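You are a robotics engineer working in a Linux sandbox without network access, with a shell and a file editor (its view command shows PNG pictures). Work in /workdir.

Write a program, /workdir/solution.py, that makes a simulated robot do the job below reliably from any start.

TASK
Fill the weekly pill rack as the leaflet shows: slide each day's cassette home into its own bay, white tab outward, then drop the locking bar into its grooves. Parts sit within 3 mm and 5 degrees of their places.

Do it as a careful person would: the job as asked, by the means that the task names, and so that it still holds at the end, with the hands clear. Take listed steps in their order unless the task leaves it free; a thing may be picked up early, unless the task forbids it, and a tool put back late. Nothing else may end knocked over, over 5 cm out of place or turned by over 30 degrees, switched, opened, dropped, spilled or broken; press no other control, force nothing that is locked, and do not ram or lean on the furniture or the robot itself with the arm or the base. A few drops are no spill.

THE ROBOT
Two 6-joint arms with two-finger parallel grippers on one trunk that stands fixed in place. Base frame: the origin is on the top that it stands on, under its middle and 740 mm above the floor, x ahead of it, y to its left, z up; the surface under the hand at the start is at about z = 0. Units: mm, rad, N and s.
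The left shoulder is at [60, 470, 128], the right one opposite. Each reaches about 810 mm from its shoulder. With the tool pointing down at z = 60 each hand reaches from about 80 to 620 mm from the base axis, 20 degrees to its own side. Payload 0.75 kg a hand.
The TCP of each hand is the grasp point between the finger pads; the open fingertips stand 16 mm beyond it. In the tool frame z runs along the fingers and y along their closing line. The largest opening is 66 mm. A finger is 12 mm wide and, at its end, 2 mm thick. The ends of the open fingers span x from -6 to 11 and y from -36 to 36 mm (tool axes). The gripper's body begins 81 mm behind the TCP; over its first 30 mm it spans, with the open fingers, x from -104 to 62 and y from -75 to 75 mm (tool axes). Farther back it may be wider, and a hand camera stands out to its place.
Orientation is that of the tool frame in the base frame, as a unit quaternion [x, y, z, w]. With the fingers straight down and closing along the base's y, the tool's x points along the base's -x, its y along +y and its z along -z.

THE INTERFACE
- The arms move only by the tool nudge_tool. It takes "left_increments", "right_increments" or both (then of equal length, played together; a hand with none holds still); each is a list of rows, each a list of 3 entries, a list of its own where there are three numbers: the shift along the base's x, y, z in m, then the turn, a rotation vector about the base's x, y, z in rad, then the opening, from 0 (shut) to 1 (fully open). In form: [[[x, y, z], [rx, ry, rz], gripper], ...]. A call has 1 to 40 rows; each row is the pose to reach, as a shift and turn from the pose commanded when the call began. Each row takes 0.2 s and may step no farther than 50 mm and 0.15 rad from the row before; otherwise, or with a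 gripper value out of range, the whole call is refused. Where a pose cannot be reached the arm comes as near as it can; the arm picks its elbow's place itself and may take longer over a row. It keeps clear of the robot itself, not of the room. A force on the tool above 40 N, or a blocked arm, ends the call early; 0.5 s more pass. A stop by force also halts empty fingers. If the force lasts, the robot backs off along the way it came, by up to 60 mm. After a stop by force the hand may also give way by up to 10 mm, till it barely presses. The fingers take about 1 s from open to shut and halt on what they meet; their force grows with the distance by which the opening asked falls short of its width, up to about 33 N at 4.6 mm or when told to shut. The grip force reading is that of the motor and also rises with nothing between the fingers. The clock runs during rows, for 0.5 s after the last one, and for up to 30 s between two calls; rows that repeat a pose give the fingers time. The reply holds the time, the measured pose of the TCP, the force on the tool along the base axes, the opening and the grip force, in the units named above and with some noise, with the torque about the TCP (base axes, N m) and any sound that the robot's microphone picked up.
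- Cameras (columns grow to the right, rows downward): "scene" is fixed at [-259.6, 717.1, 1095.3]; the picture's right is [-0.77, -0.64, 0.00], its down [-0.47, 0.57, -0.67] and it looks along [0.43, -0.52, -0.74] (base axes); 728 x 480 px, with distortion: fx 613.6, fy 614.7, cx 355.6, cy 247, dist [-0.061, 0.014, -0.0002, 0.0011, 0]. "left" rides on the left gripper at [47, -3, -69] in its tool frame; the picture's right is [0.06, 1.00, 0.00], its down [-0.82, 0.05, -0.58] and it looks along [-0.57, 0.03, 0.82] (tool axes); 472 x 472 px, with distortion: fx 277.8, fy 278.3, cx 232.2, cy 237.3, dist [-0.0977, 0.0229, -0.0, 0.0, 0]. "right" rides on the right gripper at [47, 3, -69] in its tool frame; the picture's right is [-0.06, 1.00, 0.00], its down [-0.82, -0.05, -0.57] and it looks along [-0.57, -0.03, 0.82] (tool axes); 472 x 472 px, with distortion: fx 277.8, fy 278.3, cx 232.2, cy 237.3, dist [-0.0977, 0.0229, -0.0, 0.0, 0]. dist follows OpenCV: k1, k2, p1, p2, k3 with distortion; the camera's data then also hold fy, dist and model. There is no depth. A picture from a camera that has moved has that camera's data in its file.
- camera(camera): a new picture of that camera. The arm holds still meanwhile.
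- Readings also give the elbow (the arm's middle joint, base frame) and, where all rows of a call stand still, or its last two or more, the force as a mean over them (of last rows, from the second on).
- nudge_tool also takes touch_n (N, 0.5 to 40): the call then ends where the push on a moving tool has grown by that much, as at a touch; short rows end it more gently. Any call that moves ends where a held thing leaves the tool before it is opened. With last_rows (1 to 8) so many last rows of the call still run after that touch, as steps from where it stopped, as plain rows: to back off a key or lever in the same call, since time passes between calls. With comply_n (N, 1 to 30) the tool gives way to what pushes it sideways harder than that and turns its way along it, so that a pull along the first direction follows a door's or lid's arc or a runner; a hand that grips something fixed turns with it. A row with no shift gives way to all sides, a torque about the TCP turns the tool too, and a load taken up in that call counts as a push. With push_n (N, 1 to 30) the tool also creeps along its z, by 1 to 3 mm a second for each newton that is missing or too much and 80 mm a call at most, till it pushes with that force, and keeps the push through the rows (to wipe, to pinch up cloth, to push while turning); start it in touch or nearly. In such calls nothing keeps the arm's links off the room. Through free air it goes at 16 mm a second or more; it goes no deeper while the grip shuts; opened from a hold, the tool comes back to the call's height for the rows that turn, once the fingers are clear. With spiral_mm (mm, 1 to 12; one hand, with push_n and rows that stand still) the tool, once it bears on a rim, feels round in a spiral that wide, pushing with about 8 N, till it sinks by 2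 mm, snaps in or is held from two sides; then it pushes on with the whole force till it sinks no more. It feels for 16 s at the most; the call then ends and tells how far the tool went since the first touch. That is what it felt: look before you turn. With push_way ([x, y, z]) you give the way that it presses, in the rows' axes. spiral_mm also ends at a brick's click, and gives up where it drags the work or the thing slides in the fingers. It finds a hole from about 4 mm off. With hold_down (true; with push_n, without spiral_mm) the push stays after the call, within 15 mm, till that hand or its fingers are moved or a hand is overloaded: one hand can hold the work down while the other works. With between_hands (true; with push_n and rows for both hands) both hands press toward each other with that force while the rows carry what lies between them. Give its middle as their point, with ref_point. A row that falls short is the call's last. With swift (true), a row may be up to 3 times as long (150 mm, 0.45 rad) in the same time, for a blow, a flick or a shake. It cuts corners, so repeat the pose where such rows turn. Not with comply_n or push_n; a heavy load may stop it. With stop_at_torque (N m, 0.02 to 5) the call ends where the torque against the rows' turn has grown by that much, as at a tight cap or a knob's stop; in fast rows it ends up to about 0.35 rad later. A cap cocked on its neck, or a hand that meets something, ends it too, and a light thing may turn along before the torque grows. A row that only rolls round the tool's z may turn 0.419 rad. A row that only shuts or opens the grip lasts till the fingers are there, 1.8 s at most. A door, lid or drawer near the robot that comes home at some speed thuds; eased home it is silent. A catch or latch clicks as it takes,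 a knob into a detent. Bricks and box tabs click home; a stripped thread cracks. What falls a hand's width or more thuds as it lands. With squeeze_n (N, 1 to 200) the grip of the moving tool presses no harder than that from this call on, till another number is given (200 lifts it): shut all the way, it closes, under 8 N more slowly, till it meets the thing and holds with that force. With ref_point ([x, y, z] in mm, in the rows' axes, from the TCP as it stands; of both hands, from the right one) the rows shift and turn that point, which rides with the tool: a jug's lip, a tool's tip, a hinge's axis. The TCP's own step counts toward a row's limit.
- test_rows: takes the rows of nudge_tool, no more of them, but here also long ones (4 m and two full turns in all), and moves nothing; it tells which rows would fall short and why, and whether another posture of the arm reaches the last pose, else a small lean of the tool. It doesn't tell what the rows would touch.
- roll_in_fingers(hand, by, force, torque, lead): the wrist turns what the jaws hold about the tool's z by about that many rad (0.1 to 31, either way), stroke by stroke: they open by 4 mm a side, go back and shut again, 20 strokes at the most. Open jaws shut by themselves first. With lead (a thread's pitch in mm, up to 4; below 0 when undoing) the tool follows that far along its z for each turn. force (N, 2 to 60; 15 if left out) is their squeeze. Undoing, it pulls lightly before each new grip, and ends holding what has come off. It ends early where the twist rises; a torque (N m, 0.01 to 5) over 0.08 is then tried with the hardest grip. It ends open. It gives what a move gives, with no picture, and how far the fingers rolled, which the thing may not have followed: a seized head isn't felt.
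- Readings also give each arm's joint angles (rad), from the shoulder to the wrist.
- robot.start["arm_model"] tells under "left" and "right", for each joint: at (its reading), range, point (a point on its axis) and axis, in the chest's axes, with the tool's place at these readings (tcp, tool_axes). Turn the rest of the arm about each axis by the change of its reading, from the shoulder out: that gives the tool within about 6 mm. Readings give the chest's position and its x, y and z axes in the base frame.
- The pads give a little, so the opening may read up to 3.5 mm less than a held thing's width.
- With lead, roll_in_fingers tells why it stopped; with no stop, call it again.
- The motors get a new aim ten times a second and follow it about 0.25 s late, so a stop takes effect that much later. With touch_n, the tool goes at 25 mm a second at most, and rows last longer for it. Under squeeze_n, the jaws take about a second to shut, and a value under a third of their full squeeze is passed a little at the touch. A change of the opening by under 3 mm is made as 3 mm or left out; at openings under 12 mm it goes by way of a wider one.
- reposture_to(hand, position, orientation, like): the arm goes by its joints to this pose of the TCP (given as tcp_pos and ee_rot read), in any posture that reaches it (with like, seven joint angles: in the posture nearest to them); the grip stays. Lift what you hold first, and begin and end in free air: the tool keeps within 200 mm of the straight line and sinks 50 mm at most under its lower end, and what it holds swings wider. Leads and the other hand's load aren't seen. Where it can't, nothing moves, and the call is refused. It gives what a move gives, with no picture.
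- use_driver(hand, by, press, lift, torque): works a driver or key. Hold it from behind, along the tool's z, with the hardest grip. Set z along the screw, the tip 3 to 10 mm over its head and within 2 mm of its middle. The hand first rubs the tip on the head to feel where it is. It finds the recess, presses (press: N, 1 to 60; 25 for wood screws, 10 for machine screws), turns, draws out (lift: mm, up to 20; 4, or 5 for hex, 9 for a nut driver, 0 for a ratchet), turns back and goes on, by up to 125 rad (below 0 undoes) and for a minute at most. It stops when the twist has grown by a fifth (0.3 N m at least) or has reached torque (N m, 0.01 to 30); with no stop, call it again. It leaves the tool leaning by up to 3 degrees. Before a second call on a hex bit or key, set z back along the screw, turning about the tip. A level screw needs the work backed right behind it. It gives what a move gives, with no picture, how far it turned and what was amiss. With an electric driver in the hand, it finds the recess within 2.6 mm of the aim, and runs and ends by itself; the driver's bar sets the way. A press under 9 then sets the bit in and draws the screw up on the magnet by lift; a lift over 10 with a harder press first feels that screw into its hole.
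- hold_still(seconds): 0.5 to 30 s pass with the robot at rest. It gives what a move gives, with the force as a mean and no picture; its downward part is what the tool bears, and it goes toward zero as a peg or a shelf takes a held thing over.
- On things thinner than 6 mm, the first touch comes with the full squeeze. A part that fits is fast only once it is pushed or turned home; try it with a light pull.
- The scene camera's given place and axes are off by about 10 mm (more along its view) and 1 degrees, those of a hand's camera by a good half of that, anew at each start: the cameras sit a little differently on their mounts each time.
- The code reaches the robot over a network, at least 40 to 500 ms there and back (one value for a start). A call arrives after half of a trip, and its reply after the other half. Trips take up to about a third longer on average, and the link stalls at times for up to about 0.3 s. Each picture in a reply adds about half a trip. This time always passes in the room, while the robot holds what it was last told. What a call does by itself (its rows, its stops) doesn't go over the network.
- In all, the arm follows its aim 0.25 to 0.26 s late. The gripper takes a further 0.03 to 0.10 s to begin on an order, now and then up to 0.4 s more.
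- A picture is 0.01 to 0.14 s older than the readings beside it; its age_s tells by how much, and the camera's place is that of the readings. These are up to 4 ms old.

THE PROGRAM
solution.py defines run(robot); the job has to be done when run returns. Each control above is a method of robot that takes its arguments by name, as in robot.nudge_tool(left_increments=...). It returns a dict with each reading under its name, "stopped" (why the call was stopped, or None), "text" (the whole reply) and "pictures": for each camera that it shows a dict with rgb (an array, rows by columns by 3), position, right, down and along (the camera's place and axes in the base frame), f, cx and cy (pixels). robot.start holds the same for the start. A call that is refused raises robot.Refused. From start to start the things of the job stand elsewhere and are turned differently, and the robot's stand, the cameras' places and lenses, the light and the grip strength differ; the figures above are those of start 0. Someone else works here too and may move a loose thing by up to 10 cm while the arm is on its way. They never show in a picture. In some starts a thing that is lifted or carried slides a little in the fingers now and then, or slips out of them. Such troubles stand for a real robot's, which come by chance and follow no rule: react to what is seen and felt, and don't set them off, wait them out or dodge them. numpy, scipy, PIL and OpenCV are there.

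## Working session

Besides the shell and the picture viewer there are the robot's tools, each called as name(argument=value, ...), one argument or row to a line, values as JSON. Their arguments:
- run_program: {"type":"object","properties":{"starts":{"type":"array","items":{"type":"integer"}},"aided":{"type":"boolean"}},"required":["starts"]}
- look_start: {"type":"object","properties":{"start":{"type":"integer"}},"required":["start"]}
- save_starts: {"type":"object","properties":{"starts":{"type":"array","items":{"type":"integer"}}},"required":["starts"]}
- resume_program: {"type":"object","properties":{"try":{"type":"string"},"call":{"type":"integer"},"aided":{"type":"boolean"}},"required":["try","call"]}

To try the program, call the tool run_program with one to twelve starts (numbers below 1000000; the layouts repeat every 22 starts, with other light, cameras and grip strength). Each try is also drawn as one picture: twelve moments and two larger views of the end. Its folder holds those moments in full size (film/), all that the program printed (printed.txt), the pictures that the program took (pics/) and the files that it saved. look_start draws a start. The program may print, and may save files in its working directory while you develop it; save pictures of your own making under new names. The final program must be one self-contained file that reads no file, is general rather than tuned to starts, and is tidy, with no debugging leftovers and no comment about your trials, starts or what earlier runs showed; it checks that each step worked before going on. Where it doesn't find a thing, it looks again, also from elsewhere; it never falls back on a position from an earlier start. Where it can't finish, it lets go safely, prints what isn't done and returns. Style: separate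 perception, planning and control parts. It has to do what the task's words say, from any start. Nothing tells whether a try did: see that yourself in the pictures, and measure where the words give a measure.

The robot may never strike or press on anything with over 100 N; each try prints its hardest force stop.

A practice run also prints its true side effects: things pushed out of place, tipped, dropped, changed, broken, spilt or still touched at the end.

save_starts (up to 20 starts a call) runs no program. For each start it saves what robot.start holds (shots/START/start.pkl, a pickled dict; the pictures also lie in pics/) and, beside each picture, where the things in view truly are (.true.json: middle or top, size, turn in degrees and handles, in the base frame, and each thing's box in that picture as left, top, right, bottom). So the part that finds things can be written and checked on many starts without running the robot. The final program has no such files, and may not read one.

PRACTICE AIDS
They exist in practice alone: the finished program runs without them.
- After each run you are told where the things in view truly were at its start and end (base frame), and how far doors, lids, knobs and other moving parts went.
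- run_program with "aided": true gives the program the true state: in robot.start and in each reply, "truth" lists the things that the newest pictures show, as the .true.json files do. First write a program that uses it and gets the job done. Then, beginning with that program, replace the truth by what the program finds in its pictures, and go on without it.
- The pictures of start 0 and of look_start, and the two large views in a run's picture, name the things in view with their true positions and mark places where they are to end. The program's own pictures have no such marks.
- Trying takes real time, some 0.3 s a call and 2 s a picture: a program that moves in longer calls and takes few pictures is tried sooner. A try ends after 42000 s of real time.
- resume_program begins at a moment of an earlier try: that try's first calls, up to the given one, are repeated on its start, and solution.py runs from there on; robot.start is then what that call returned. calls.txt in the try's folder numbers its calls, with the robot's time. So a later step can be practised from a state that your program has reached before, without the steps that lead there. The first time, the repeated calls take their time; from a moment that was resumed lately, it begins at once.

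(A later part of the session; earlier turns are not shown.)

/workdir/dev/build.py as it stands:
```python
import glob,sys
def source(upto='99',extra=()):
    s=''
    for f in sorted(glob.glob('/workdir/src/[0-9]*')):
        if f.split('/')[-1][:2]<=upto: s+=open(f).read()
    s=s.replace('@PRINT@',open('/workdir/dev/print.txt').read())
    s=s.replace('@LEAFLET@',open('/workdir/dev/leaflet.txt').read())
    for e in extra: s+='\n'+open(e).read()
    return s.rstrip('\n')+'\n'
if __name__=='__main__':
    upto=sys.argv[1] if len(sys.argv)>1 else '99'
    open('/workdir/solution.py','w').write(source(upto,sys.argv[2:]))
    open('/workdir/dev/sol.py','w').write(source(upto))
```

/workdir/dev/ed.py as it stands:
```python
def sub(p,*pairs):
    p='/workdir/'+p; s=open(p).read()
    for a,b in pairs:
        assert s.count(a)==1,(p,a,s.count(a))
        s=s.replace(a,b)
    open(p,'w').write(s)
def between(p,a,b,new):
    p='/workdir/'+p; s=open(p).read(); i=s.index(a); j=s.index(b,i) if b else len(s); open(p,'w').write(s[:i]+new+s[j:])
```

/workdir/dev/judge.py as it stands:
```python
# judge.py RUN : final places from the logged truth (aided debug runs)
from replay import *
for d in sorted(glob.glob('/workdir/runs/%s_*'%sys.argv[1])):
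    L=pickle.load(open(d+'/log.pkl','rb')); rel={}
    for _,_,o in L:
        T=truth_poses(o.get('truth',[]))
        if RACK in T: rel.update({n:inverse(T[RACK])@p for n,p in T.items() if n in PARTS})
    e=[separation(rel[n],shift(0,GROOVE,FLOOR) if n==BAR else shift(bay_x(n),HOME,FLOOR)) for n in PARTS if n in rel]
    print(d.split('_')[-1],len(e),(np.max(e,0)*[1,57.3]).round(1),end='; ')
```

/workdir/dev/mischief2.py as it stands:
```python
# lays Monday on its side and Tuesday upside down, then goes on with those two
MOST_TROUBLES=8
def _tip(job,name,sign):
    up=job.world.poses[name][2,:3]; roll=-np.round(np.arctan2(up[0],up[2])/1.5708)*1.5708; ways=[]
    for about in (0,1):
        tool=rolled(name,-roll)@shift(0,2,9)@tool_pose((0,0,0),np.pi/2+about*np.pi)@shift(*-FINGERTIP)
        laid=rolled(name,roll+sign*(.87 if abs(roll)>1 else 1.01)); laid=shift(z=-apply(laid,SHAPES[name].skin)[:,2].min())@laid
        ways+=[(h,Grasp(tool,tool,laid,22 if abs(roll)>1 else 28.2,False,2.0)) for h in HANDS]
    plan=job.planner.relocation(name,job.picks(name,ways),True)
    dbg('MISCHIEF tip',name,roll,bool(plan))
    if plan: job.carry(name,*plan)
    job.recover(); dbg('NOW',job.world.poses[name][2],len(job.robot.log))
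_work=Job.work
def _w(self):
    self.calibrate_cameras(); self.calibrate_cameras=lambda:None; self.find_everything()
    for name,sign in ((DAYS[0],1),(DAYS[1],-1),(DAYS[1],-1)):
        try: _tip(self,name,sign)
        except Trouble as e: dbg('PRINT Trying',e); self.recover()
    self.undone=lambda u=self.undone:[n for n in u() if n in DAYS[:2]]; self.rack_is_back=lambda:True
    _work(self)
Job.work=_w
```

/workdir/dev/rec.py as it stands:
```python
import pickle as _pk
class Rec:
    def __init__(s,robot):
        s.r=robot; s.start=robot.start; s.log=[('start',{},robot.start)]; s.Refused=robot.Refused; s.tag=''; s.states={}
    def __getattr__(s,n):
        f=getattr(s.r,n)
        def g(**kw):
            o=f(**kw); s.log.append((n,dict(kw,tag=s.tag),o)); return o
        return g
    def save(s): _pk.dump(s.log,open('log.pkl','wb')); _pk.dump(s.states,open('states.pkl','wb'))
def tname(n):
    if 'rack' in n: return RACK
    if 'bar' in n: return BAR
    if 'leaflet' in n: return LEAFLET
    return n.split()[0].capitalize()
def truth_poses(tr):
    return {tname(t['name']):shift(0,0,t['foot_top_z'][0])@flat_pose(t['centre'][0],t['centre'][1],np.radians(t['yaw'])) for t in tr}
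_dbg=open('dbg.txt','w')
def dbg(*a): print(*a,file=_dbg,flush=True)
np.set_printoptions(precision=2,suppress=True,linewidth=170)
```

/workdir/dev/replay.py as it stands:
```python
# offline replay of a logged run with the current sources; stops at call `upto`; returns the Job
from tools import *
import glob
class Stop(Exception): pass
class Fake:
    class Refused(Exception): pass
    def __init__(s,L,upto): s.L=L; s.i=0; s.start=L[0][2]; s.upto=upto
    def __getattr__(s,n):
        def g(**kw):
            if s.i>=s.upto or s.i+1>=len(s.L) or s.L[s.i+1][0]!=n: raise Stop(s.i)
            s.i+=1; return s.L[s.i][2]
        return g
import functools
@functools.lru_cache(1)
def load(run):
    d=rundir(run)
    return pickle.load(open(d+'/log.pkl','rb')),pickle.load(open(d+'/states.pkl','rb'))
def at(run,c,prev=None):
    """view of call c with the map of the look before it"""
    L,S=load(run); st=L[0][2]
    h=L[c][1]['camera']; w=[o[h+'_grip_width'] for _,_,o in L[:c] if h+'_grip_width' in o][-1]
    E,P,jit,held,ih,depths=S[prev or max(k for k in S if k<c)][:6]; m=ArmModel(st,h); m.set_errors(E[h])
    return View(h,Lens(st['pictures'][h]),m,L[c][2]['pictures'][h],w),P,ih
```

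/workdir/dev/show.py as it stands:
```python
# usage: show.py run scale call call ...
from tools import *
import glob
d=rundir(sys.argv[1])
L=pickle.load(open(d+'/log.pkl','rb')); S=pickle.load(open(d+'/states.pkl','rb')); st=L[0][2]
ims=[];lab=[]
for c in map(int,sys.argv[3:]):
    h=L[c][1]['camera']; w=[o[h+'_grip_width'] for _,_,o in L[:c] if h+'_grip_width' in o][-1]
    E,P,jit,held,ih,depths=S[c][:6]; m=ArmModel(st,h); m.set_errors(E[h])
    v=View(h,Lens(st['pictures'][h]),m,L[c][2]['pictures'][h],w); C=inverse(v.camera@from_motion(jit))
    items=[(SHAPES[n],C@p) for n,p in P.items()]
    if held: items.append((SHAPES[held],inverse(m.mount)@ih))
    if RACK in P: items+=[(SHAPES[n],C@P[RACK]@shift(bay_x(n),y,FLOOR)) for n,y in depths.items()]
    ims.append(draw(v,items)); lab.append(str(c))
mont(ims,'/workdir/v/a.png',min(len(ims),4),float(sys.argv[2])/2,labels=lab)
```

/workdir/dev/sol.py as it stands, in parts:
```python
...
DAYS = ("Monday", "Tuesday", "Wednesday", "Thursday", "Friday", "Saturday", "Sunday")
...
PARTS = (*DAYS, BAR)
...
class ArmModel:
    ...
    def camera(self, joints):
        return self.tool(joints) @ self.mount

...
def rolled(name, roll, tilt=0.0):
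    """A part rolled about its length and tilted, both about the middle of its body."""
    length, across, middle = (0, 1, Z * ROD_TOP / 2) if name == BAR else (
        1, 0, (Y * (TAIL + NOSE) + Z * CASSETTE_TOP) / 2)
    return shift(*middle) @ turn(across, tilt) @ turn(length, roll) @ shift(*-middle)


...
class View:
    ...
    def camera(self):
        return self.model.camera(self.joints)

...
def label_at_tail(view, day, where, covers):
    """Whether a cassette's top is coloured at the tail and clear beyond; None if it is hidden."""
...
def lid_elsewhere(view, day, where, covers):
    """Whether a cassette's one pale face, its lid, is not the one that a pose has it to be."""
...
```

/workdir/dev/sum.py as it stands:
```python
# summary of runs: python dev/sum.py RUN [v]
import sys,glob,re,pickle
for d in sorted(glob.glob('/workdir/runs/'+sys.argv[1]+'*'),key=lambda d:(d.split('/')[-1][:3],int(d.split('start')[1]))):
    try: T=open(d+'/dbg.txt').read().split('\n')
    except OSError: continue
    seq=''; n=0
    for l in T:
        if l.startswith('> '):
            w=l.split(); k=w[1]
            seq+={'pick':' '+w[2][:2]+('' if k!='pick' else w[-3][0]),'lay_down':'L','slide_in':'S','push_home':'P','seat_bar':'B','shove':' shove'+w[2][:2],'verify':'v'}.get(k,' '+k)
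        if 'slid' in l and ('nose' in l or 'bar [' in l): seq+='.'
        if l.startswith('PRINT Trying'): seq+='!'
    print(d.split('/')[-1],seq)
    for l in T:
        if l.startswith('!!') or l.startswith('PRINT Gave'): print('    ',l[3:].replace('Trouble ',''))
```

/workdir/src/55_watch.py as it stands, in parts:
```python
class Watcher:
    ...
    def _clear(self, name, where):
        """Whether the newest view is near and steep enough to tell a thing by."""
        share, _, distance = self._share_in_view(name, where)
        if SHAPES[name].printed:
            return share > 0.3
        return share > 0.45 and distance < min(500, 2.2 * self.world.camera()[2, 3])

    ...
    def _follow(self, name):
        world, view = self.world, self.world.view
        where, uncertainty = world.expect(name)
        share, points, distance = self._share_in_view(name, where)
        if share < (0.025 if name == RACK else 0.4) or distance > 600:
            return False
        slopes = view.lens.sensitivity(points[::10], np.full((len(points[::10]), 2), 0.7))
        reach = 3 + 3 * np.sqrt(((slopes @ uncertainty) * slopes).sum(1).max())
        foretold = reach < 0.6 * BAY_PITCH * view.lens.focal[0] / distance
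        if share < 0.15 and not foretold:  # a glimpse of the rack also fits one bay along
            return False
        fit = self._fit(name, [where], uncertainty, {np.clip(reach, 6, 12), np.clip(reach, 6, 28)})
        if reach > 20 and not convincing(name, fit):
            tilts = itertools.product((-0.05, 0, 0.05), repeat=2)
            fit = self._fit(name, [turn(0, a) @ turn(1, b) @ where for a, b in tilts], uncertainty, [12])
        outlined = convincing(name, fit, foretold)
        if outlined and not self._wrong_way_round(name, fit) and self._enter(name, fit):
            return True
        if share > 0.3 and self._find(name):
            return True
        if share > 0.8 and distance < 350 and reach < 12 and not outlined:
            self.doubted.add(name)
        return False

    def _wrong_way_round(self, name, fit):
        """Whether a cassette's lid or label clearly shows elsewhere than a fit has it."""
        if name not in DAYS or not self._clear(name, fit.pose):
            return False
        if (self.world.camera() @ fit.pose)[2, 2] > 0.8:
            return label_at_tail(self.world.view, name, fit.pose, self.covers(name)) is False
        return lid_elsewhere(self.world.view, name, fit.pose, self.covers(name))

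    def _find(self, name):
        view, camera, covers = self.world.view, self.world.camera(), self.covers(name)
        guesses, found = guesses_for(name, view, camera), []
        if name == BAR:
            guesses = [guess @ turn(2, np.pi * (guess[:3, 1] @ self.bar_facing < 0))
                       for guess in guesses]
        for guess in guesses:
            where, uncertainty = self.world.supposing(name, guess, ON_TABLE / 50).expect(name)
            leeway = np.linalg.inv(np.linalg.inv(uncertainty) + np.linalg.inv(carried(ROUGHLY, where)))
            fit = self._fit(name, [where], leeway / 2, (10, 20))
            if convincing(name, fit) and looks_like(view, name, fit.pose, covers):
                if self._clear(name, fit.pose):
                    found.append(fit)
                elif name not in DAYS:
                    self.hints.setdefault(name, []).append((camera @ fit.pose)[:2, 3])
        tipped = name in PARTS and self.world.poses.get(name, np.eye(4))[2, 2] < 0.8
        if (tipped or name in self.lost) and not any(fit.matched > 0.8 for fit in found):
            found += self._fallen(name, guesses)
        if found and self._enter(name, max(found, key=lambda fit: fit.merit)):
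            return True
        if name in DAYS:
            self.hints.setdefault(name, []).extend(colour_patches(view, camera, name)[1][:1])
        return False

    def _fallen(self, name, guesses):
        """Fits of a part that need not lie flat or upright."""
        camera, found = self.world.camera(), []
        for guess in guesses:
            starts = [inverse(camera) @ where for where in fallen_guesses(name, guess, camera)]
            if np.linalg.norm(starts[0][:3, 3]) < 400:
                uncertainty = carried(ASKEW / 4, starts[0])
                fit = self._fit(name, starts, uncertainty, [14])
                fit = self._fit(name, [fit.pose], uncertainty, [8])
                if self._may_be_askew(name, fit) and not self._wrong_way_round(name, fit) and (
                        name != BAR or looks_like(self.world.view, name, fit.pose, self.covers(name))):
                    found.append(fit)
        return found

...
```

View /workdir/v/a.png

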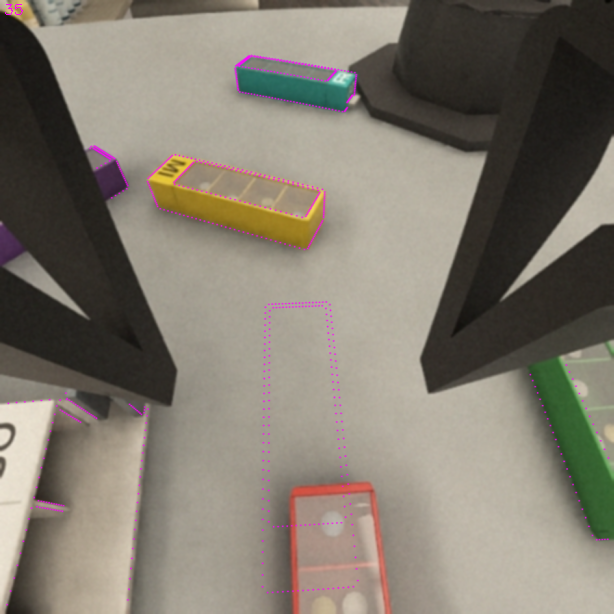

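```bash
cd /workdir/dev && python show.py 029.83 1.1 73 76 78 128; awk '/look#(1[23456][0-9]) /' ../runs/029_start83/dbg.txt | cut -c1-50 | tr '\n' ';'
```

```text
  look#126 r rac,lea;  look#128 r rac,loc,Thu;  look#131 l rac,Wed,Thu;  look#133 l rac,loc,Thu;  look#136 r Sun,rac,Wed,lea;  look#138 r Sun,rac,Wed,lea;  look#140 r Sun,rac,Wed,Fri;  look#142 r rac,Wed,Fri;  look#144 r Sun,rac,Fri;  look#146 r rac,Wed,Sun;  look#149 l Wed,lea,rac,loc,Sat,Sun;  look#151 l rac,loc,Sat,lea;  look#153 l loc,Thu;  look#155 l loc,Sat,Thu;  look#157 l loc,Thu;  look#159 l loc,Sat,Thu;  look#161 l Tue,rac,Wed,Thu;  look#163 l Tue,loc,Thu;
```

View /workdir/v/a.png

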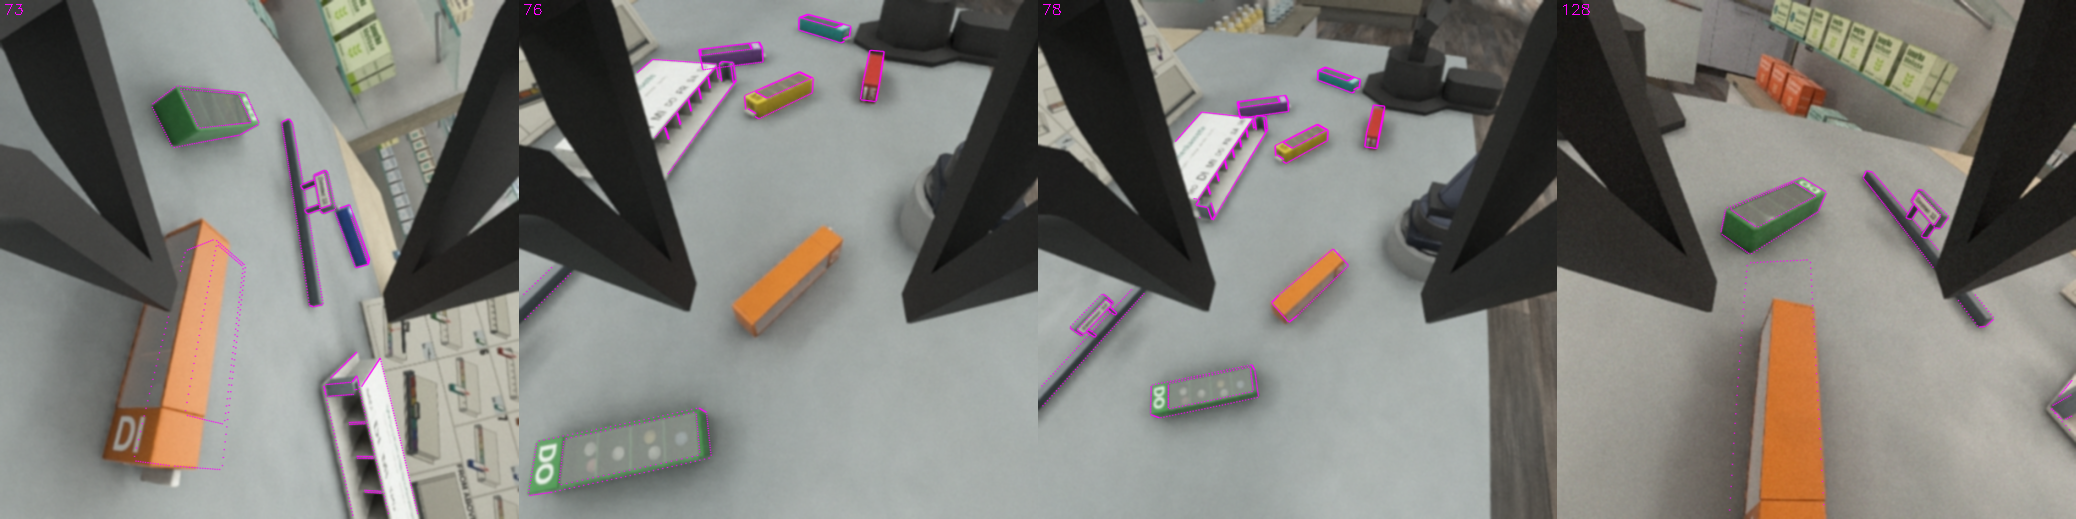

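```bash
cd /workdir/dev && cat > e1.py <<'E'
from ed import sub,between
between('src/55_watch.py','    def _wrong_way_round','    def _find(','''    def _orient(self, name, fit):
        """Roll a fallen cassette's fit over if its lid asks for that; False if lid or label belie it."""
        if name not in DAYS or not self._clear(name, fit.pose):
            return True
        view, covers = self.world.view, self.covers(name)
        if (self.world.camera() @ fit.pose)[2, 2] > 0.8:
            return label_at_tail(view, name, fit.pose, covers) is not False
        if lid_elsewhere(view, name, fit.pose, covers):
            fit.pose = fit.pose @ rolled(name, np.pi)
        return not lid_elsewhere(view, name, fit.pose, covers)

''')
sub('src/55_watch.py',
('''        tipped = name in PARTS and self.world.poses.get(name, np.eye(4))[2, 2] < 0.8
        if (tipped or name in self.lost) and not any(''','''        if name in self.lost and not any('''),
('outlined and not self._wrong_way_round(name, fit) and','outlined and self._orient(name, fit) and'),
('fit) and not self._wrong_way_round(name, fit) and (','fit) and self._orient(name, fit) and ('))
E
python e1.py; cd ..; python dev/build.py 99 dev/rec.py dev/hook.py dev/mischief2.py
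```

```text
(no output)
```

run_program(
  starts=[83,86,87],
  aided=true,
)

```text
start 83: the program ran to its end; ended at 442 s after 179 calls; force stops 0; side effects: none; picture: runs/030_start83/film.png
truly, at the start (base frame, mm): weekly pill rack middle [373.0, -89.0, 16.0], turned -88.0 degrees; monday pill cassette middle [179.0, -284.0, 11.0], turned -82.0 degrees; tuesday pill cassette middle [215.0, -31.0, 11.0], turned -46.0 degrees; wednesday pill cassette middle [231.0, -178.0, 11.0], turned 149.0 degrees; thursday pill cassette middle [203.0, 254.0, 11.0], turned 120.0 degrees; friday pill cassette middle [222.0, -453.0, 11.0], turned -114.0 degrees; saturday pill cassette middle [556.0, 212.0, 11.0], turned -155.0 degrees; sunday pill cassette middle [346.0, -287.0, 11.0], turned -59.0 degrees; locking bar middle [351.0, 223.0, 22.0], turned -101.0 degrees; leaflet middle [615.0, -114.0, 133.0], turned -92.0 degrees
truly, at the end (base frame, mm): weekly pill rack middle [377.0, -87.0, 16.0], turned -90.0 degrees; monday pill cassette middle [385.0, 9.0, 17.0], turned -90.0 degrees; tuesday pill cassette middle [385.0, -24.0, 17.0], turned -90.0 degrees; wednesday pill cassette middle [231.0, -178.0, 11.0], turned 149.0 degrees; thursday pill cassette middle [203.0, 254.0, 11.0], turned 120.0 degrees; friday pill cassette middle [222.0, -453.0, 11.0], turned -114.0 degrees; saturday pill cassette middle [556.0, 212.0, 11.0], turned -155.0 degrees; sunday pill cassette middle [346.0, -287.0, 11.0], turned -59.0 degrees; locking bar middle [351.0, 223.0, 22.0], turned -101.0 degrees
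The rack is filled and locked.

start 86: the program ran to its end; ended at 485 s after 188 calls; force stops 0; side effects: none; picture: runs/030_start86/film.png
truly, at the start (base frame, mm): weekly pill rack middle [393.0, -155.0, 16.0], turned -89.0 degrees; monday pill cassette middle [239.0, -178.0, 11.0], turned 147.0 degrees; tuesday pill cassette middle [227.0, -39.0, 11.0], turned -132.0 degrees; wednesday pill cassette middle [227.0, -357.0, 11.0], turned 96.0 degrees; thursday pill cassette middle [335.0, 79.0, 11.0], turned -2.0 degrees; friday pill cassette middle [308.0, -535.0, 11.0], turned 129.0 degrees; saturday pill cassette middle [128.0, 100.0, 11.0], turned -59.0 degrees; sunday pill cassette middle [458.0, -400.0, 11.0], turned -94.0 degrees; locking bar middle [439.0, 201.0, 22.0], turned -110.0 degrees; leaflet middle [612.0, -21.0, 133.0], turned -89.0 degrees
truly, at the end (base frame, mm): weekly pill rack middle [397.0, -154.0, 16.0], turned -91.0 degrees; monday pill cassette middle [406.0, -57.0, 17.0], turned -91.0 degrees; tuesday pill cassette middle [405.0, -89.0, 17.0], turned -91.0 degrees; wednesday pill cassette middle [227.0, -357.0, 11.0], turned 96.0 degrees; thursday pill cassette middle [335.0, 79.0, 11.0], turned -2.0 degrees; friday pill cassette middle [308.0, -535.0, 11.0], turned 129.0 degrees; saturday pill cassette middle [128.0, 100.0, 11.0], turned -59.0 degrees; sunday pill cassette middle [458.0, -400.0, 11.0], turned -94.0 degrees; locking bar middle [439.0, 201.0, 22.0], turned -110.0 degrees
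The rack is filled and locked.

start 87: the program ran to its end; ended at 636 s after 265 calls; force stops 0; side effects: none; picture: runs/030_start87/film.png
truly, at the start (base frame, mm): weekly pill rack middle [347.0, -96.0, 16.0], turned -99.0 degrees; monday pill cassette middle [330.0, -374.0, 11.0], turned 66.0 degrees; tuesday pill cassette middle [226.0, 258.0, 11.0], turned -86.0 degrees; wednesday pill cassette middle [193.0, -43.0, 11.0], turned -8.0 degrees; thursday pill cassette middle [535.0, 242.0, 11.0], turned -29.0 degrees; saturday pill cassette middle [188.0, 155.0, 11.0], turned 118.0 degrees; sunday pill cassette middle [117.0, -223.0, 11.0], turned -58.0 degrees; locking bar middle [398.0, 271.0, 22.0], turned -90.0 degrees; leaflet middle [581.0, -63.0, 133.0], turned -88.0 degrees
truly, at the end (base frame, mm): weekly pill rack middle [348.0, -97.0, 16.0], turned -99.0 degrees; monday pill cassette middle [371.0, -3.0, 17.0], turned -99.0 degrees; tuesday pill cassette middle [366.0, -35.0, 17.0], turned -99.0 degrees; wednesday pill cassette middle [121.0, 0.0, 11.0], turned -9.0 degrees; thursday pill cassette middle [535.0, 242.0, 11.0], turned -29.0 degrees; friday pill cassette middle [498.0, -367.0, 11.0], turned -20.0 degrees; sunday pill cassette middle [117.0, -223.0, 11.0], turned -58.0 degrees; locking bar middle [398.0, 271.0, 22.0], turned -90.0 degrees
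The rack is filled and locked.
```

```bash
cd /workdir && python dev/sum.py 030; grep -hE 'NOW' runs/030*/dbg.txt
```

```text
030_start83  MorL TulL TurL MorL MorS...Pv TurS...Pv
030_start86  Mor! TurL TurL MorL MorS.....Pv TulL TurS...Pv
     the Monday slipped out of the fingers call 37
030_start87  MorL TulL TulL WerL MorL MorL MorL MorL MorS...Pv TulL TulL TulS...Pv
NOW [ 1.    0.02 -0.02 15.82] 50
NOW [-1.   -0.02  0.01 14.81] 70
NOW [-0.   -0.    1.   -0.01] 89
NOW [ 0. -0.  1. -0.] 55
NOW [ 1.    0.01  0.05 14.15] 74
NOW [ 1.   -0.    0.   14.52] 50
NOW [-1.   -0.03  0.02 15.04] 67
NOW [-0.06 -0.03 -1.   24.74] 83
```

```bash
cd /workdir && python dev/build.py 99 dev/rec.py dev/hook.py && grep -B7 -A6 'before a push call' runs/024_start77/dbg.txt | cut -c1-140; cd dev; time python dry.py 0 0 22 2>&1 | tail -25 | cut -c1-170
```

```text
  look#187 r Thu,rac slid [ 0.   0.1  0.1  4.1 -0.4  0.5] nose [   2.4   -6.6    1.4  -15.9    0.8 -171.8]
  look#189 r Thu,rac slid [ 0.   0.   0.3  7.3 -0.2 -0.9] nose [   0.2    7.1    0.3  -13.8   -2.7 -133.4]
  look#194 r rac,Fri,Sun
  depth Thursday -64.9 rack [ 300.3 -154.4] -166.8
> push_home Thursday call 194
  swing r 5 z 84 miss [-0.2  1.  11.5] [21. -9. -3.]
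  look#196 r rac,Sun
!! Trouble the fingers met something before a push call 198
PRINT Trying again: the fingers met something before a push.
> verify Thursday call 198
  swing r 5 z 83 miss [ -0.7  -0.7 -11.1] [-20.   9.   5.]
  look#201 r rac,Fri,Sun
  depth Thursday -65.4 rack [ 300.4 -154.6] -166.8
> push_home Thursday call 201
0 6s gap 8 72  MolSP TulSP WerSP ThlSP FrrL FrrSP SarSP SurSP lolB []
1 11s gap 6 13  MorL MorSPP TulSPP WerSPP ThrSPP FrrSP SalL SarSP SurSP lolL lorB []
2 7s gap 15 32  MorSP TulSP WerSP ThrSP FrrSP SalL SarSP SurSP lolL lorB []
3 7s gap 5 51  MorSPP TulSPP WerSPP ThrSP FrrSP SalL SarSP SurSP lolL lorB []
4 9s gap 11 8  SalL MorL MorSP TulSP WerSP ThlSP FrrSP SalSP SurL SulSP lolB []
5 11s gap 20 14  lolL MorSP TulSP ThlL WerSP ThlSP FrrSP SalSP SurL SulSP lolB []
6 6s gap 26 14  MorSP TurSP WerSP ThrSP FrrSP SarSP SurSP lolL lorB []
7 7s gap 10 21  SarL MorSP TulSP WerSP ThrSP FrrSP SarSP SurSP lolL lorB []
8 8s gap 16 71  MorSP TulL TurSP WerSP ThlL ThrSP FrrSP SarSP SurSP lolL lorB []
9 11s gap 4 4  MorSP TulL TurSP WerSP ThlSP FrrL FrrSP SalSP SurSP lolL lorB []
10 11s gap 11 12  >ra(30,14) >ra(7,24) MorSP TulSP lolL WerSP ThlSP FrrSP SalSP SurL SulSP lolB >ra(25,10) []
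11 11s gap 16 3  SalL MorL MorSP TulL TurSP WerSP ThrSP FrrSP SalSP SurSP lolB []
12 8s gap 13 3  ThrL MorSP TurSP WerSP ThrSP FrrSP SalL SarSP SurSP lolL lorB []
13 11s gap 4 78  >ra(37,16) MorSPP TulL TurSPP WerSPP ThlSP FrrSP SalSP SurSP lolB >ra(4,5) []
14 9s gap 10 47  ThrL MorSP TurSP WerSP ThrSP FrrSP SalL SarSP SurL SurSP lolL lorB []
15 12s gap 12 4  >ra(29,0) MorSPP TulL TurSPP WerSPP ThrSPP FrrSPP SalL SarSPP SurSPPP lolL lorB []
16 8s gap 11 99  MorSP TulSP ThrL WerSP ThrSP FrrL FrrSP SarSP SurSP lolL lorB []
17 10s gap 13 17  TurL MorSP TurSP WerL WerSP ThlL ThrSP FrrL FrrSP SalL SarSP SurSP lolL lorB []
18 7s gap 15 37  TurL MolSP TurSP WerSP ThlSP FrrSP SalL SarSP SurSP lolB []
19 7s gap 33 14  MorSP TulSP WerSP ThrSP FrrL FrrSP SarSP SurSP lolL lorB []
20 7s gap 7 39  TurL MorL MorSP TurSP WerSP ThrSP FrrSP SarSP SurSP lolL lorB []
21 6s gap 4 61  WerL MorSP TulSP WerSP ThlL ThrSP FrrSP SalL SarSP SurSP lolB []
22 of 22
real	1m51.926s
user	3m33.965s
sys	0m0.883s
```

run_program(
  starts=[75,88,89,90,91,92,93,94,95,96,97,98],
  aided=true,
)

```text
start 75: the program ran to its end; ended at 1286 s after 524 calls; force stops 0; side effects: none; picture: runs/031_start75/film.png
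truly, at the start (base frame, mm): weekly pill rack middle [343.0, -141.0, 16.0], turned 179.0 degrees; monday pill cassette middle [402.0, -397.0, 11.0], turned -104.0 degrees; tuesday pill cassette middle [314.0, 255.0, 11.0], turned -81.0 degrees; wednesday pill cassette middle [360.0, -565.0, 11.0], turned 8.0 degrees; thursday pill cassette middle [309.0, 25.0, 11.0], turned 155.0 degrees; friday pill cassette middle [198.0, -400.0, 11.0], turned -149.0 degrees; saturday pill cassette middle [167.0, 153.0, 11.0], turned 53.0 degrees; sunday pill cassette middle [325.0, -320.0, 11.0], turned 92.0 degrees; locking bar middle [447.0, 194.0, 22.0], turned -67.0 degrees; leaflet middle [598.0, -158.0, 133.0], turned -86.0 degrees
truly, at the end (base frame, mm): weekly pill rack middle [337.0, -176.0, 16.0], turned 180.0 degrees; monday pill cassette middle [434.0, -184.0, 17.0], turned 180.0 degrees; tuesday pill cassette middle [402.0, -183.0, 17.0], turned 180.0 degrees; wednesday pill cassette middle [369.0, -184.0, 17.0], turned 180.0 degrees; thursday pill cassette middle [337.0, -184.0, 17.0], turned 180.0 degrees; friday pill cassette middle [306.0, -184.0, 17.0], turned 180.0 degrees; saturday pill cassette middle [273.0, -183.0, 17.0], turned 180.0 degrees; sunday pill cassette middle [242.0, -110.0, 17.0], turned 179.0 degrees; locking bar middle [447.0, 194.0, 22.0], turned -67.0 degrees; leaflet middle [598.0, -158.0, 133.0], turned -86.0 degrees
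Gave up: the rack is not where it was.
Not done: Sunday, locking bar.

start 88: the program ran to its end; ended at 698 s after 322 calls; force stops 0; side effects: none; picture: runs/031_start88/film.png
truly, at the start (base frame, mm): weekly pill rack middle [395.0, 11.0, 16.0], turned -79.0 degrees; monday pill cassette middle [152.0, -77.0, 11.0], turned -69.0 degrees; tuesday pill cassette middle [524.0, 323.0, 11.0], turned -130.0 degrees; wednesday pill cassette middle [337.0, -342.0, 11.0], turned -101.0 degrees; thursday pill cassette middle [197.0, 175.0, 11.0], turned 79.0 degrees; friday pill cassette middle [86.0, -248.0, 11.0], turned 175.0 degrees; saturday pill cassette middle [148.0, 14.0, 11.0], turned -88.0 degrees; sunday pill cassette middle [423.0, -221.0, 11.0], turned -74.0 degrees; locking bar middle [420.0, 305.0, 22.0], turned -90.0 degrees
truly, at the end (base frame, mm): weekly pill rack middle [403.0, 13.0, 16.0], turned -80.0 degrees; monday pill cassette middle [393.0, 109.0, 17.0], turned -80.0 degrees; tuesday pill cassette middle [398.0, 78.0, 17.0], turned -80.0 degrees; wednesday pill cassette middle [404.0, 46.0, 17.0], turned -80.0 degrees; thursday pill cassette middle [410.0, 14.0, 17.0], turned -80.0 degrees; friday pill cassette middle [416.0, -17.0, 17.0], turned -80.0 degrees; saturday pill cassette middle [422.0, -49.0, 17.0], turned -80.0 degrees; sunday pill cassette middle [428.0, -80.0, 17.0], turned -80.0 degrees; locking bar middle [348.0, 3.0, 28.0], turned -80.0 degrees
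The rack is filled and locked.

start 89: the program ran to its end; ended at 894 s after 423 calls; force stops 0; side effects: none; picture: runs/031_start89/film.png
truly, at the start (base frame, mm): weekly pill rack middle [255.0, -123.0, 16.0], turned -96.0 degrees; monday pill cassette middle [444.0, -26.0, 11.0], turned 132.0 degrees; tuesday pill cassette middle [185.0, 275.0, 11.0], turned -53.0 degrees; wednesday pill cassette middle [174.0, -328.0, 11.0], turned -177.0 degrees; thursday pill cassette middle [309.0, 44.0, 11.0], turned 88.0 degrees; friday pill cassette middle [288.0, -345.0, 11.0], turned -90.0 degrees; saturday pill cassette middle [340.0, 134.0, 11.0], turned -145.0 degrees; sunday pill cassette middle [456.0, -282.0, 11.0], turned -175.0 degrees; locking bar middle [446.0, 155.0, 22.0], turned -102.0 degrees; leaflet middle [624.0, -115.0, 133.0], turned -92.0 degrees
truly, at the end (base frame, mm): weekly pill rack middle [265.0, -122.0, 16.0], turned -95.0 degrees; monday pill cassette middle [282.0, -26.0, 17.0], turned -95.0 degrees; tuesday pill cassette middle [279.0, -59.0, 17.0], turned -95.0 degrees; wednesday pill cassette middle [276.0, -90.0, 17.0], turned -95.0 degrees; thursday pill cassette middle [272.0, -122.0, 17.0], turned -95.0 degrees; friday pill cassette middle [270.0, -155.0, 17.0], turned -95.0 degrees; saturday pill cassette middle [267.0, -187.0, 17.0], turned -95.0 degrees; sunday pill cassette middle [264.0, -219.0, 17.0], turned -95.0 degrees; locking bar middle [210.0, -117.0, 28.0], turned -95.0 degrees
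The rack is filled and locked.

start 90: the program ran to its end; ended at 849 s after 355 calls; force stops 0; side effects: none; picture: runs/031_start90/film.png
truly, at the start (base frame, mm): weekly pill rack middle [405.0, -122.0, 16.0], turned -98.0 degrees; monday pill cassette middle [161.0, -181.0, 11.0], turned -56.0 degrees; tuesday pill cassette middle [452.0, 117.0, 11.0], turned 5.0 degrees; wednesday pill cassette middle [249.0, -94.0, 11.0], turned 86.0 degrees; thursday pill cassette middle [184.0, -2.0, 11.0], turned 65.0 degrees; friday pill cassette middle [310.0, -474.0, 11.0], turned 9.0 degrees; saturday pill cassette middle [327.0, 206.0, 11.0], turned -176.0 degrees; sunday pill cassette middle [246.0, -343.0, 11.0], turned 21.0 degrees; locking bar middle [402.0, 183.0, 22.0], turned -92.0 degrees; leaflet middle [608.0, -41.0, 133.0], turned -90.0 degrees
truly, at the end (base frame, mm): weekly pill rack middle [414.0, -122.0, 16.0], turned -98.0 degrees; monday pill cassette middle [435.0, -27.0, 17.0], turned -98.0 degrees; tuesday pill cassette middle [431.0, -59.0, 17.0], turned -98.0 degrees; wednesday pill cassette middle [426.0, -91.0, 17.0], turned -98.0 degrees; saturday pill cassette middle [413.0, -186.0, 17.0], turned -98.0 degrees; sunday pill cassette middle [409.0, -218.0, 17.0], turned -98.0 degrees; locking bar middle [359.0, -114.0, 28.0], turned -98.0 degrees
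The rack is filled and locked.

start 91: the program ran to its end; ended at 893 s after 427 calls; force stops 0; side effects: none; picture: runs/031_start91/film.png
truly, at the start (base frame, mm): weekly pill rack middle [338.0, -90.0, 16.0], turned -88.0 degrees; monday pill cassette middle [455.0, -75.0, 11.0], turned -4.0 degrees; tuesday pill cassette middle [271.0, 117.0, 11.0], turned 88.0 degrees; wednesday pill cassette middle [181.0, -208.0, 11.0], turned -11.0 degrees; thursday pill cassette middle [116.0, -56.0, 11.0], turned 101.0 degrees; friday pill cassette middle [271.0, -368.0, 11.0], turned -33.0 degrees; saturday pill cassette middle [562.0, 113.0, 11.0], turned -157.0 degrees; sunday pill cassette middle [430.0, -339.0, 11.0], turned 143.0 degrees; locking bar middle [356.0, 193.0, 22.0], turned -90.0 degrees; leaflet middle [623.0, -176.0, 133.0], turned -88.0 degrees
truly, at the end (base frame, mm): weekly pill rack middle [348.0, -93.0, 16.0], turned -85.0 degrees; monday pill cassette middle [348.0, 4.0, 17.0], turned -85.0 degrees; tuesday pill cassette middle [351.0, -28.0, 17.0], turned -85.0 degrees; wednesday pill cassette middle [353.0, -61.0, 17.0], turned -85.0 degrees; friday pill cassette middle [359.0, -124.0, 17.0], turned -85.0 degrees; saturday pill cassette middle [362.0, -157.0, 17.0], turned -85.0 degrees; sunday pill cassette middle [364.0, -189.0, 17.0], turned -85.0 degrees; locking bar middle [294.0, -97.0, 28.0], turned -85.0 degrees; leaflet middle [623.0, -176.0, 133.0], turned -88.0 degrees
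The rack is filled and locked.

start 92: the program ran to its end; ended at 798 s after 389 calls; force stops 0; side effects: none; picture: runs/031_start92/film.png
truly, at the start (base frame, mm): weekly pill rack middle [219.0, -108.0, 16.0], turned 169.0 degrees; monday pill cassette middle [152.0, -341.0, 11.0], turned -89.0 degrees; tuesday pill cassette middle [172.0, 237.0, 11.0], turned -20.0 degrees; wednesday pill cassette middle [328.0, -246.0, 11.0], turned -79.0 degrees; thursday pill cassette middle [521.0, 166.0, 11.0], turned 80.0 degrees; friday pill cassette middle [303.0, -392.0, 11.0], turned 81.0 degrees; saturday pill cassette middle [290.0, 59.0, 11.0], turned 167.0 degrees; sunday pill cassette middle [463.0, -185.0, 11.0], turned -165.0 degrees; locking bar middle [381.0, 192.0, 22.0], turned -80.0 degrees; leaflet middle [622.0, -110.0, 133.0], turned -89.0 degrees
truly, at the end (base frame, mm): weekly pill rack middle [219.0, -122.0, 16.0], turned 170.0 degrees; monday pill cassette middle [312.0, -146.0, 17.0], turned 170.0 degrees; tuesday pill cassette middle [281.0, -141.0, 17.0], turned 170.0 degrees; wednesday pill cassette middle [249.0, -135.0, 17.0], turned 170.0 degrees; thursday pill cassette middle [218.0, -129.0, 17.0], turned 170.0 degrees; friday pill cassette middle [185.0, -123.0, 17.0], turned 170.0 degrees; saturday pill cassette middle [154.0, -118.0, 17.0], turned 170.0 degrees; sunday pill cassette middle [122.0, -112.0, 17.0], turned 170.0 degrees; locking bar middle [228.0, -67.0, 28.0], turned 170.0 degrees
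The rack is filled and locked.

start 93: the program ran to its end; ended at 923 s after 440 calls; force stops 0; side effects: none; picture: runs/031_start93/film.png
truly, at the start (base frame, mm): weekly pill rack middle [284.0, -60.0, 16.0], turned 174.0 degrees; monday pill cassette middle [234.0, -397.0, 11.0], turned -100.0 degrees; tuesday pill cassette middle [179.0, 263.0, 11.0], turned 110.0 degrees; wednesday pill cassette middle [438.0, -449.0, 11.0], turned 76.0 degrees; thursday pill cassette middle [262.0, 73.0, 11.0], turned -92.0 degrees; friday pill cassette middle [312.0, -263.0, 11.0], turned -131.0 degrees; saturday pill cassette middle [248.0, 160.0, 11.0], turned 93.0 degrees; sunday pill cassette middle [559.0, -332.0, 11.0], turned -58.0 degrees; locking bar middle [358.0, 158.0, 22.0], turned -91.0 degrees; leaflet middle [565.0, -28.0, 133.0], turned -99.0 degrees
truly, at the end (base frame, mm): weekly pill rack middle [283.0, -71.0, 16.0], turned 175.0 degrees; monday pill cassette middle [379.0, -87.0, 17.0], turned 175.0 degrees; tuesday pill cassette middle [347.0, -84.0, 17.0], turned 175.0 degrees; wednesday pill cassette middle [315.0, -82.0, 17.0], turned 175.0 degrees; thursday pill cassette middle [282.0, -79.0, 17.0], turned 175.0 degrees; friday pill cassette middle [251.0, -76.0, 17.0], turned 175.0 degrees; saturday pill cassette middle [218.0, -74.0, 17.0], turned 175.0 degrees; sunday pill cassette middle [187.0, -71.0, 17.0], turned 175.0 degrees; locking bar middle [288.0, -16.0, 28.0], turned 175.0 degrees
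The rack is filled and locked.

start 94: the program ran to its end; ended at 817 s after 323 calls; force stops 0; side effects: none; picture: runs/031_start94/film.png
truly, at the start (base frame, mm): weekly pill rack middle [397.0, -191.0, 16.0], turned -80.0 degrees; monday pill cassette middle [292.0, -533.0, 11.0], turned 124.0 degrees; tuesday pill cassette middle [292.0, 47.0, 11.0], turned 31.0 degrees; wednesday pill cassette middle [177.0, -301.0, 11.0], turned 88.0 degrees; thursday pill cassette middle [157.0, -93.0, 11.0], turned 85.0 degrees; friday pill cassette middle [231.0, -425.0, 11.0], turned -94.0 degrees; saturday pill cassette middle [165.0, 131.0, 11.0], turned -59.0 degrees; sunday pill cassette middle [371.0, -419.0, 11.0], turned 38.0 degrees; locking bar middle [433.0, 95.0, 22.0], turned -74.0 degrees; leaflet middle [617.0, -68.0, 133.0], turned -94.0 degrees
truly, at the end (base frame, mm): weekly pill rack middle [412.0, -189.0, 16.0], turned -79.0 degrees; monday pill cassette middle [401.0, -93.0, 17.0], turned -79.0 degrees; tuesday pill cassette middle [407.0, -125.0, 17.0], turned -79.0 degrees; wednesday pill cassette middle [414.0, -156.0, 17.0], turned -79.0 degrees; thursday pill cassette middle [420.0, -187.0, 17.0], turned -79.0 degrees; friday pill cassette middle [426.0, -219.0, 17.0], turned -79.0 degrees; saturday pill cassette middle [432.0, -251.0, 17.0], turned -79.0 degrees; sunday pill cassette middle [439.0, -282.0, 17.0], turned -79.0 degrees; locking bar middle [358.0, -200.0, 28.0], turned -79.0 degrees
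The rack is filled and locked.

start 95: the program ran to its end; ended at 812 s after 372 calls; force stops 0; side effects: none; picture: runs/031_start95/film.png
truly, at the start (base frame, mm): weekly pill rack middle [409.0, -102.0, 16.0], turned -98.0 degrees; monday pill cassette middle [463.0, -385.0, 11.0], turned 168.0 degrees; tuesday pill cassette middle [324.0, 232.0, 11.0], turned -38.0 degrees; wednesday pill cassette middle [225.0, -225.0, 11.0], turned 158.0 degrees; thursday pill cassette middle [142.0, -95.0, 11.0], turned 124.0 degrees; friday pill cassette middle [372.0, -331.0, 11.0], turned 155.0 degrees; saturday pill cassette middle [247.0, 44.0, 11.0], turned -119.0 degrees; sunday pill cassette middle [236.0, -510.0, 11.0], turned -116.0 degrees; locking bar middle [486.0, 208.0, 22.0], turned -81.0 degrees; leaflet middle [619.0, -158.0, 133.0], turned -92.0 degrees
truly, at the end (base frame, mm): weekly pill rack middle [418.0, -102.0, 16.0], turned -97.0 degrees; monday pill cassette middle [437.0, -7.0, 17.0], turned -97.0 degrees; tuesday pill cassette middle [433.0, -39.0, 17.0], turned -97.0 degrees; friday pill cassette middle [422.0, -135.0, 17.0], turned -97.0 degrees; saturday pill cassette middle [418.0, -167.0, 17.0], turned -97.0 degrees; locking bar middle [363.0, -95.0, 28.0], turned -97.0 degrees
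The rack is filled and locked.

start 96: the program ran to its end; ended at 902 s after 391 calls; force stops 0; side effects: none; picture: runs/031_start96/film.png
truly, at the start (base frame, mm): weekly pill rack middle [403.0, -122.0, 16.0], turned -90.0 degrees; monday pill cassette middle [239.0, -89.0, 11.0], turned 89.0 degrees; tuesday pill cassette middle [228.0, 257.0, 11.0], turned 42.0 degrees; wednesday pill cassette middle [243.0, -210.0, 11.0], turned -7.0 degrees; thursday pill cassette middle [532.0, 163.0, 11.0], turned 4.0 degrees; friday pill cassette middle [284.0, -361.0, 11.0], turned 32.0 degrees; saturday pill cassette middle [155.0, -6.0, 11.0], turned 67.0 degrees; sunday pill cassette middle [379.0, -378.0, 11.0], turned 14.0 degrees; locking bar middle [345.0, 202.0, 22.0], turned -67.0 degrees; leaflet middle [609.0, -178.0, 133.0], turned -89.0 degrees
truly, at the end (base frame, mm): weekly pill rack middle [414.0, -120.0, 16.0], turned -89.0 degrees; monday pill cassette middle [420.0, -24.0, 17.0], turned -89.0 degrees; wednesday pill cassette middle [421.0, -88.0, 17.0], turned -89.0 degrees; friday pill cassette middle [422.0, -152.0, 17.0], turned -89.0 degrees; saturday pill cassette middle [423.0, -185.0, 17.0], turned -89.0 degrees; sunday pill cassette middle [423.0, -217.0, 17.0], turned -89.0 degrees; locking bar middle [359.0, -121.0, 28.0], turned -89.0 degrees; leaflet middle [609.0, -178.0, 133.0], turned -89.0 degrees
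The rack is filled and locked.

start 97: the program ran to its end; ended at 1102 s after 436 calls; force stops 0; side effects: none; picture: runs/031_start97/film.png
truly, at the start (base frame, mm): weekly pill rack middle [343.0, -141.0, 16.0], turned 179.0 degrees; monday pill cassette middle [402.0, -397.0, 11.0], turned -104.0 degrees; tuesday pill cassette middle [314.0, 255.0, 11.0], turned -81.0 degrees; wednesday pill cassette middle [360.0, -565.0, 11.0], turned 8.0 degrees; thursday pill cassette middle [309.0, 25.0, 11.0], turned 155.0 degrees; friday pill cassette middle [198.0, -400.0, 11.0], turned -149.0 degrees; saturday pill cassette middle [167.0, 153.0, 11.0], turned 53.0 degrees; sunday pill cassette middle [325.0, -320.0, 11.0], turned 92.0 degrees; locking bar middle [447.0, 194.0, 22.0], turned -67.0 degrees; leaflet middle [597.0, -158.0, 133.0], turned -86.0 degrees
truly, at the end (base frame, mm): weekly pill rack middle [338.0, -156.0, 16.0], turned 173.0 degrees; monday pill cassette middle [433.0, -175.0, 17.0], turned 173.0 degrees; tuesday pill cassette middle [401.0, -171.0, 17.0], turned 173.0 degrees; thursday pill cassette middle [338.0, -164.0, 17.0], turned 173.0 degrees; friday pill cassette middle [306.0, -160.0, 17.0], turned 173.0 degrees; saturday pill cassette middle [274.0, -156.0, 17.0], turned 173.0 degrees; sunday pill cassette middle [242.0, -152.0, 17.0], turned 173.0 degrees; locking bar middle [345.0, -102.0, 28.0], turned 173.0 degrees; leaflet middle [597.0, -158.0, 133.0], turned -86.0 degrees
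The rack is filled and locked.

start 98: the program ran to its end; ended at 889 s after 396 calls; force stops 0; side effects: none; picture: runs/031_start98/film.png
truly, at the start (base frame, mm): weekly pill rack middle [284.0, -86.0, 16.0], turned 142.0 degrees; monday pill cassette middle [229.0, -382.0, 11.0], turned -81.0 degrees; tuesday pill cassette middle [269.0, 123.0, 11.0], turned 144.0 degrees; wednesday pill cassette middle [191.0, -299.0, 11.0], turned 56.0 degrees; thursday pill cassette middle [445.0, 173.0, 11.0], turned -120.0 degrees; friday pill cassette middle [227.0, -522.0, 11.0], turned -125.0 degrees; saturday pill cassette middle [105.0, 138.0, 11.0], turned -92.0 degrees; sunday pill cassette middle [373.0, -396.0, 11.0], turned -45.0 degrees; locking bar middle [350.0, 189.0, 22.0], turned -92.0 degrees; leaflet middle [576.0, -144.0, 133.0], turned -91.0 degrees
truly, at the end (base frame, mm): weekly pill rack middle [300.0, -66.0, 16.0], turned 145.0 degrees; tuesday pill cassette middle [348.0, -109.0, 17.0], turned 145.0 degrees; wednesday pill cassette middle [322.0, -91.0, 17.0], turned 145.0 degrees; thursday pill cassette middle [296.0, -72.0, 17.0], turned 145.0 degrees; friday pill cassette middle [270.0, -54.0, 17.0], turned 145.0 degrees; saturday pill cassette middle [244.0, -35.0, 17.0], turned 145.0 degrees; locking bar middle [332.0, -21.0, 28.0], turned 145.0 degrees; leaflet middle [576.0, -144.0, 133.0], turned -91.0 degrees
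The rack is filled and locked.
```

```bash
cd /workdir && python dev/sum.py 031; cd dev; python judge.py 031; df -h /workdir | tail -1
```

```text
031_start75  shovera MorS....PvPv Tul! TulL TurS....Pv Wer! Wer! WerS...Pv Thr! ThlL ThrS...Pv FrrL FrrS......Pv SalS...Pv SurS.!L SurS..!L SurS! SurL SurL SurS......P!vP
     the Tuesday slipped out of the fingers call 118
     the Wednesday has to be approached anew call 178
     the Wednesday has to be approached anew call 180
     the Thursday has to be approached anew call 217
     the rack is not where it was call 371
     the rack is not where it was call 396
     the Sunday slipped out of the fingers call 433
     the rack is not where it was call 499
     the rack is not where it was call 523
     NT Gave up: the rack is not where it was.
031_start88  MolS...Pv TulS...Pv WerS...Pv ThlS...Pv FrrL FrrS...Pv Sar! SarS...Pv SurS...Pvvvvvvvv lolB...
     the Saturday has to be approached anew call 221
031_start89  MorL MorS...PvPv TulS...PvPv WerS...PvPv ThlS.....Pv FrrS...Pv SalL SarS.....Pv SurS...Pvvvvvvvv lolL lorB.....
031_start90  MorS......Pv TulS...Pv WerS...Pv ThrS....Pv FrrS...Pv Sal! SalL SarS...Pv SurS...Pvvvvvvvv lolL lorB......
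     the Saturday is not where it was call 211
031_start91  Mor! MorS...Pv TulS....Pv WerS...PvPv ThrS...Pv FrrS...Pv SalL SarS....Pv SurS...PvvvPvvvvvvvPvvvvvvvvvvvvvv lolL lorB.....
     the Monday is not where it was call 33
031_start92  SalL MorL MorS...Pv TulS......Pv WerS...Pv ThlS...Pv FrrL FrlS! FrlS...Pv Sal! SalS...Pv SurL SulS...Pvvvvvvvv lolB...
     the Friday slipped out of the fingers call 224
     the fingers did not close on the Saturday call 264
031_start93  lolL MorL MolS...Pv TulS....Pv ThlL WerS...Pv ThlS....Pv FrrS...Pv SalS....Pv SurL SulS....Pvvvvvvvv lolB.........
031_start94  Mor! MorS...Pv TurS...Pv WerS...Pv ThrS...Pv FrrS......Pv SarS...Pv SurS...Pvvvvvvvv lolL lorB......
     the Monday has to be approached anew call 31
031_start95  SarL MorS....Pv TulS...Pv Wer! WerS......Pv ThrS....Pv FrrS...Pv SarS...Pv SurS...Pvvvvvvvv lolL lorB......
     the Wednesday slipped out of the fingers call 129
031_start96  MorS...Pv TulL TulS...P!vP!vP!vPv WerS...Pv ThlL Thr! ThrS...Pv FrrS...Pv SarS...Pv SurS! SurS...Pvvvvvvvv lolL lorB...
     the fingers met something before a push call 101
     the fingers met something before a push call 108
     the fingers met something before a push call 115
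     the Thursday slipped out of the fingers call 194
     the Sunday slipped out of the fingers call 302
031_start97  shovera MorS...PvPv TulL TurS...Pv WerS...Pv ThlL Thr! ThrS...Pv FrrL FrrS...Pv SalS...Pv SurS...Pvvvvvvvv lolL lorB..... shoverav
     the Thursday slipped out of the fingers call 208
031_start98  shovera shovera MorS....Pv TulS....Pv Wer! WerS....Pv ThlS...Pv FrrS...Pv SalS...Pv SurL SulS...Pvvvvvvvv lolB..... shoverav
     the Wednesday is not where it was call 140
start75 8 [333.7 113. ]; start88 8 [1.9 0. ]; start89 8 [1.3 0. ]; start90 8 [1.1 0. ]; start91 8 [1.1 0. ]; start92 8 [1.7 0. ]; start93 8 [1.1 0. ]; start94 8 [0.9 0. ]; start95 8 [0.9 0. ]; start96 8 [1.3 0. ]; start97 8 [1. 0.]; start98 8 [1.3 0. ]; /dev/vda        252G  6.6G   75G   9% /
```

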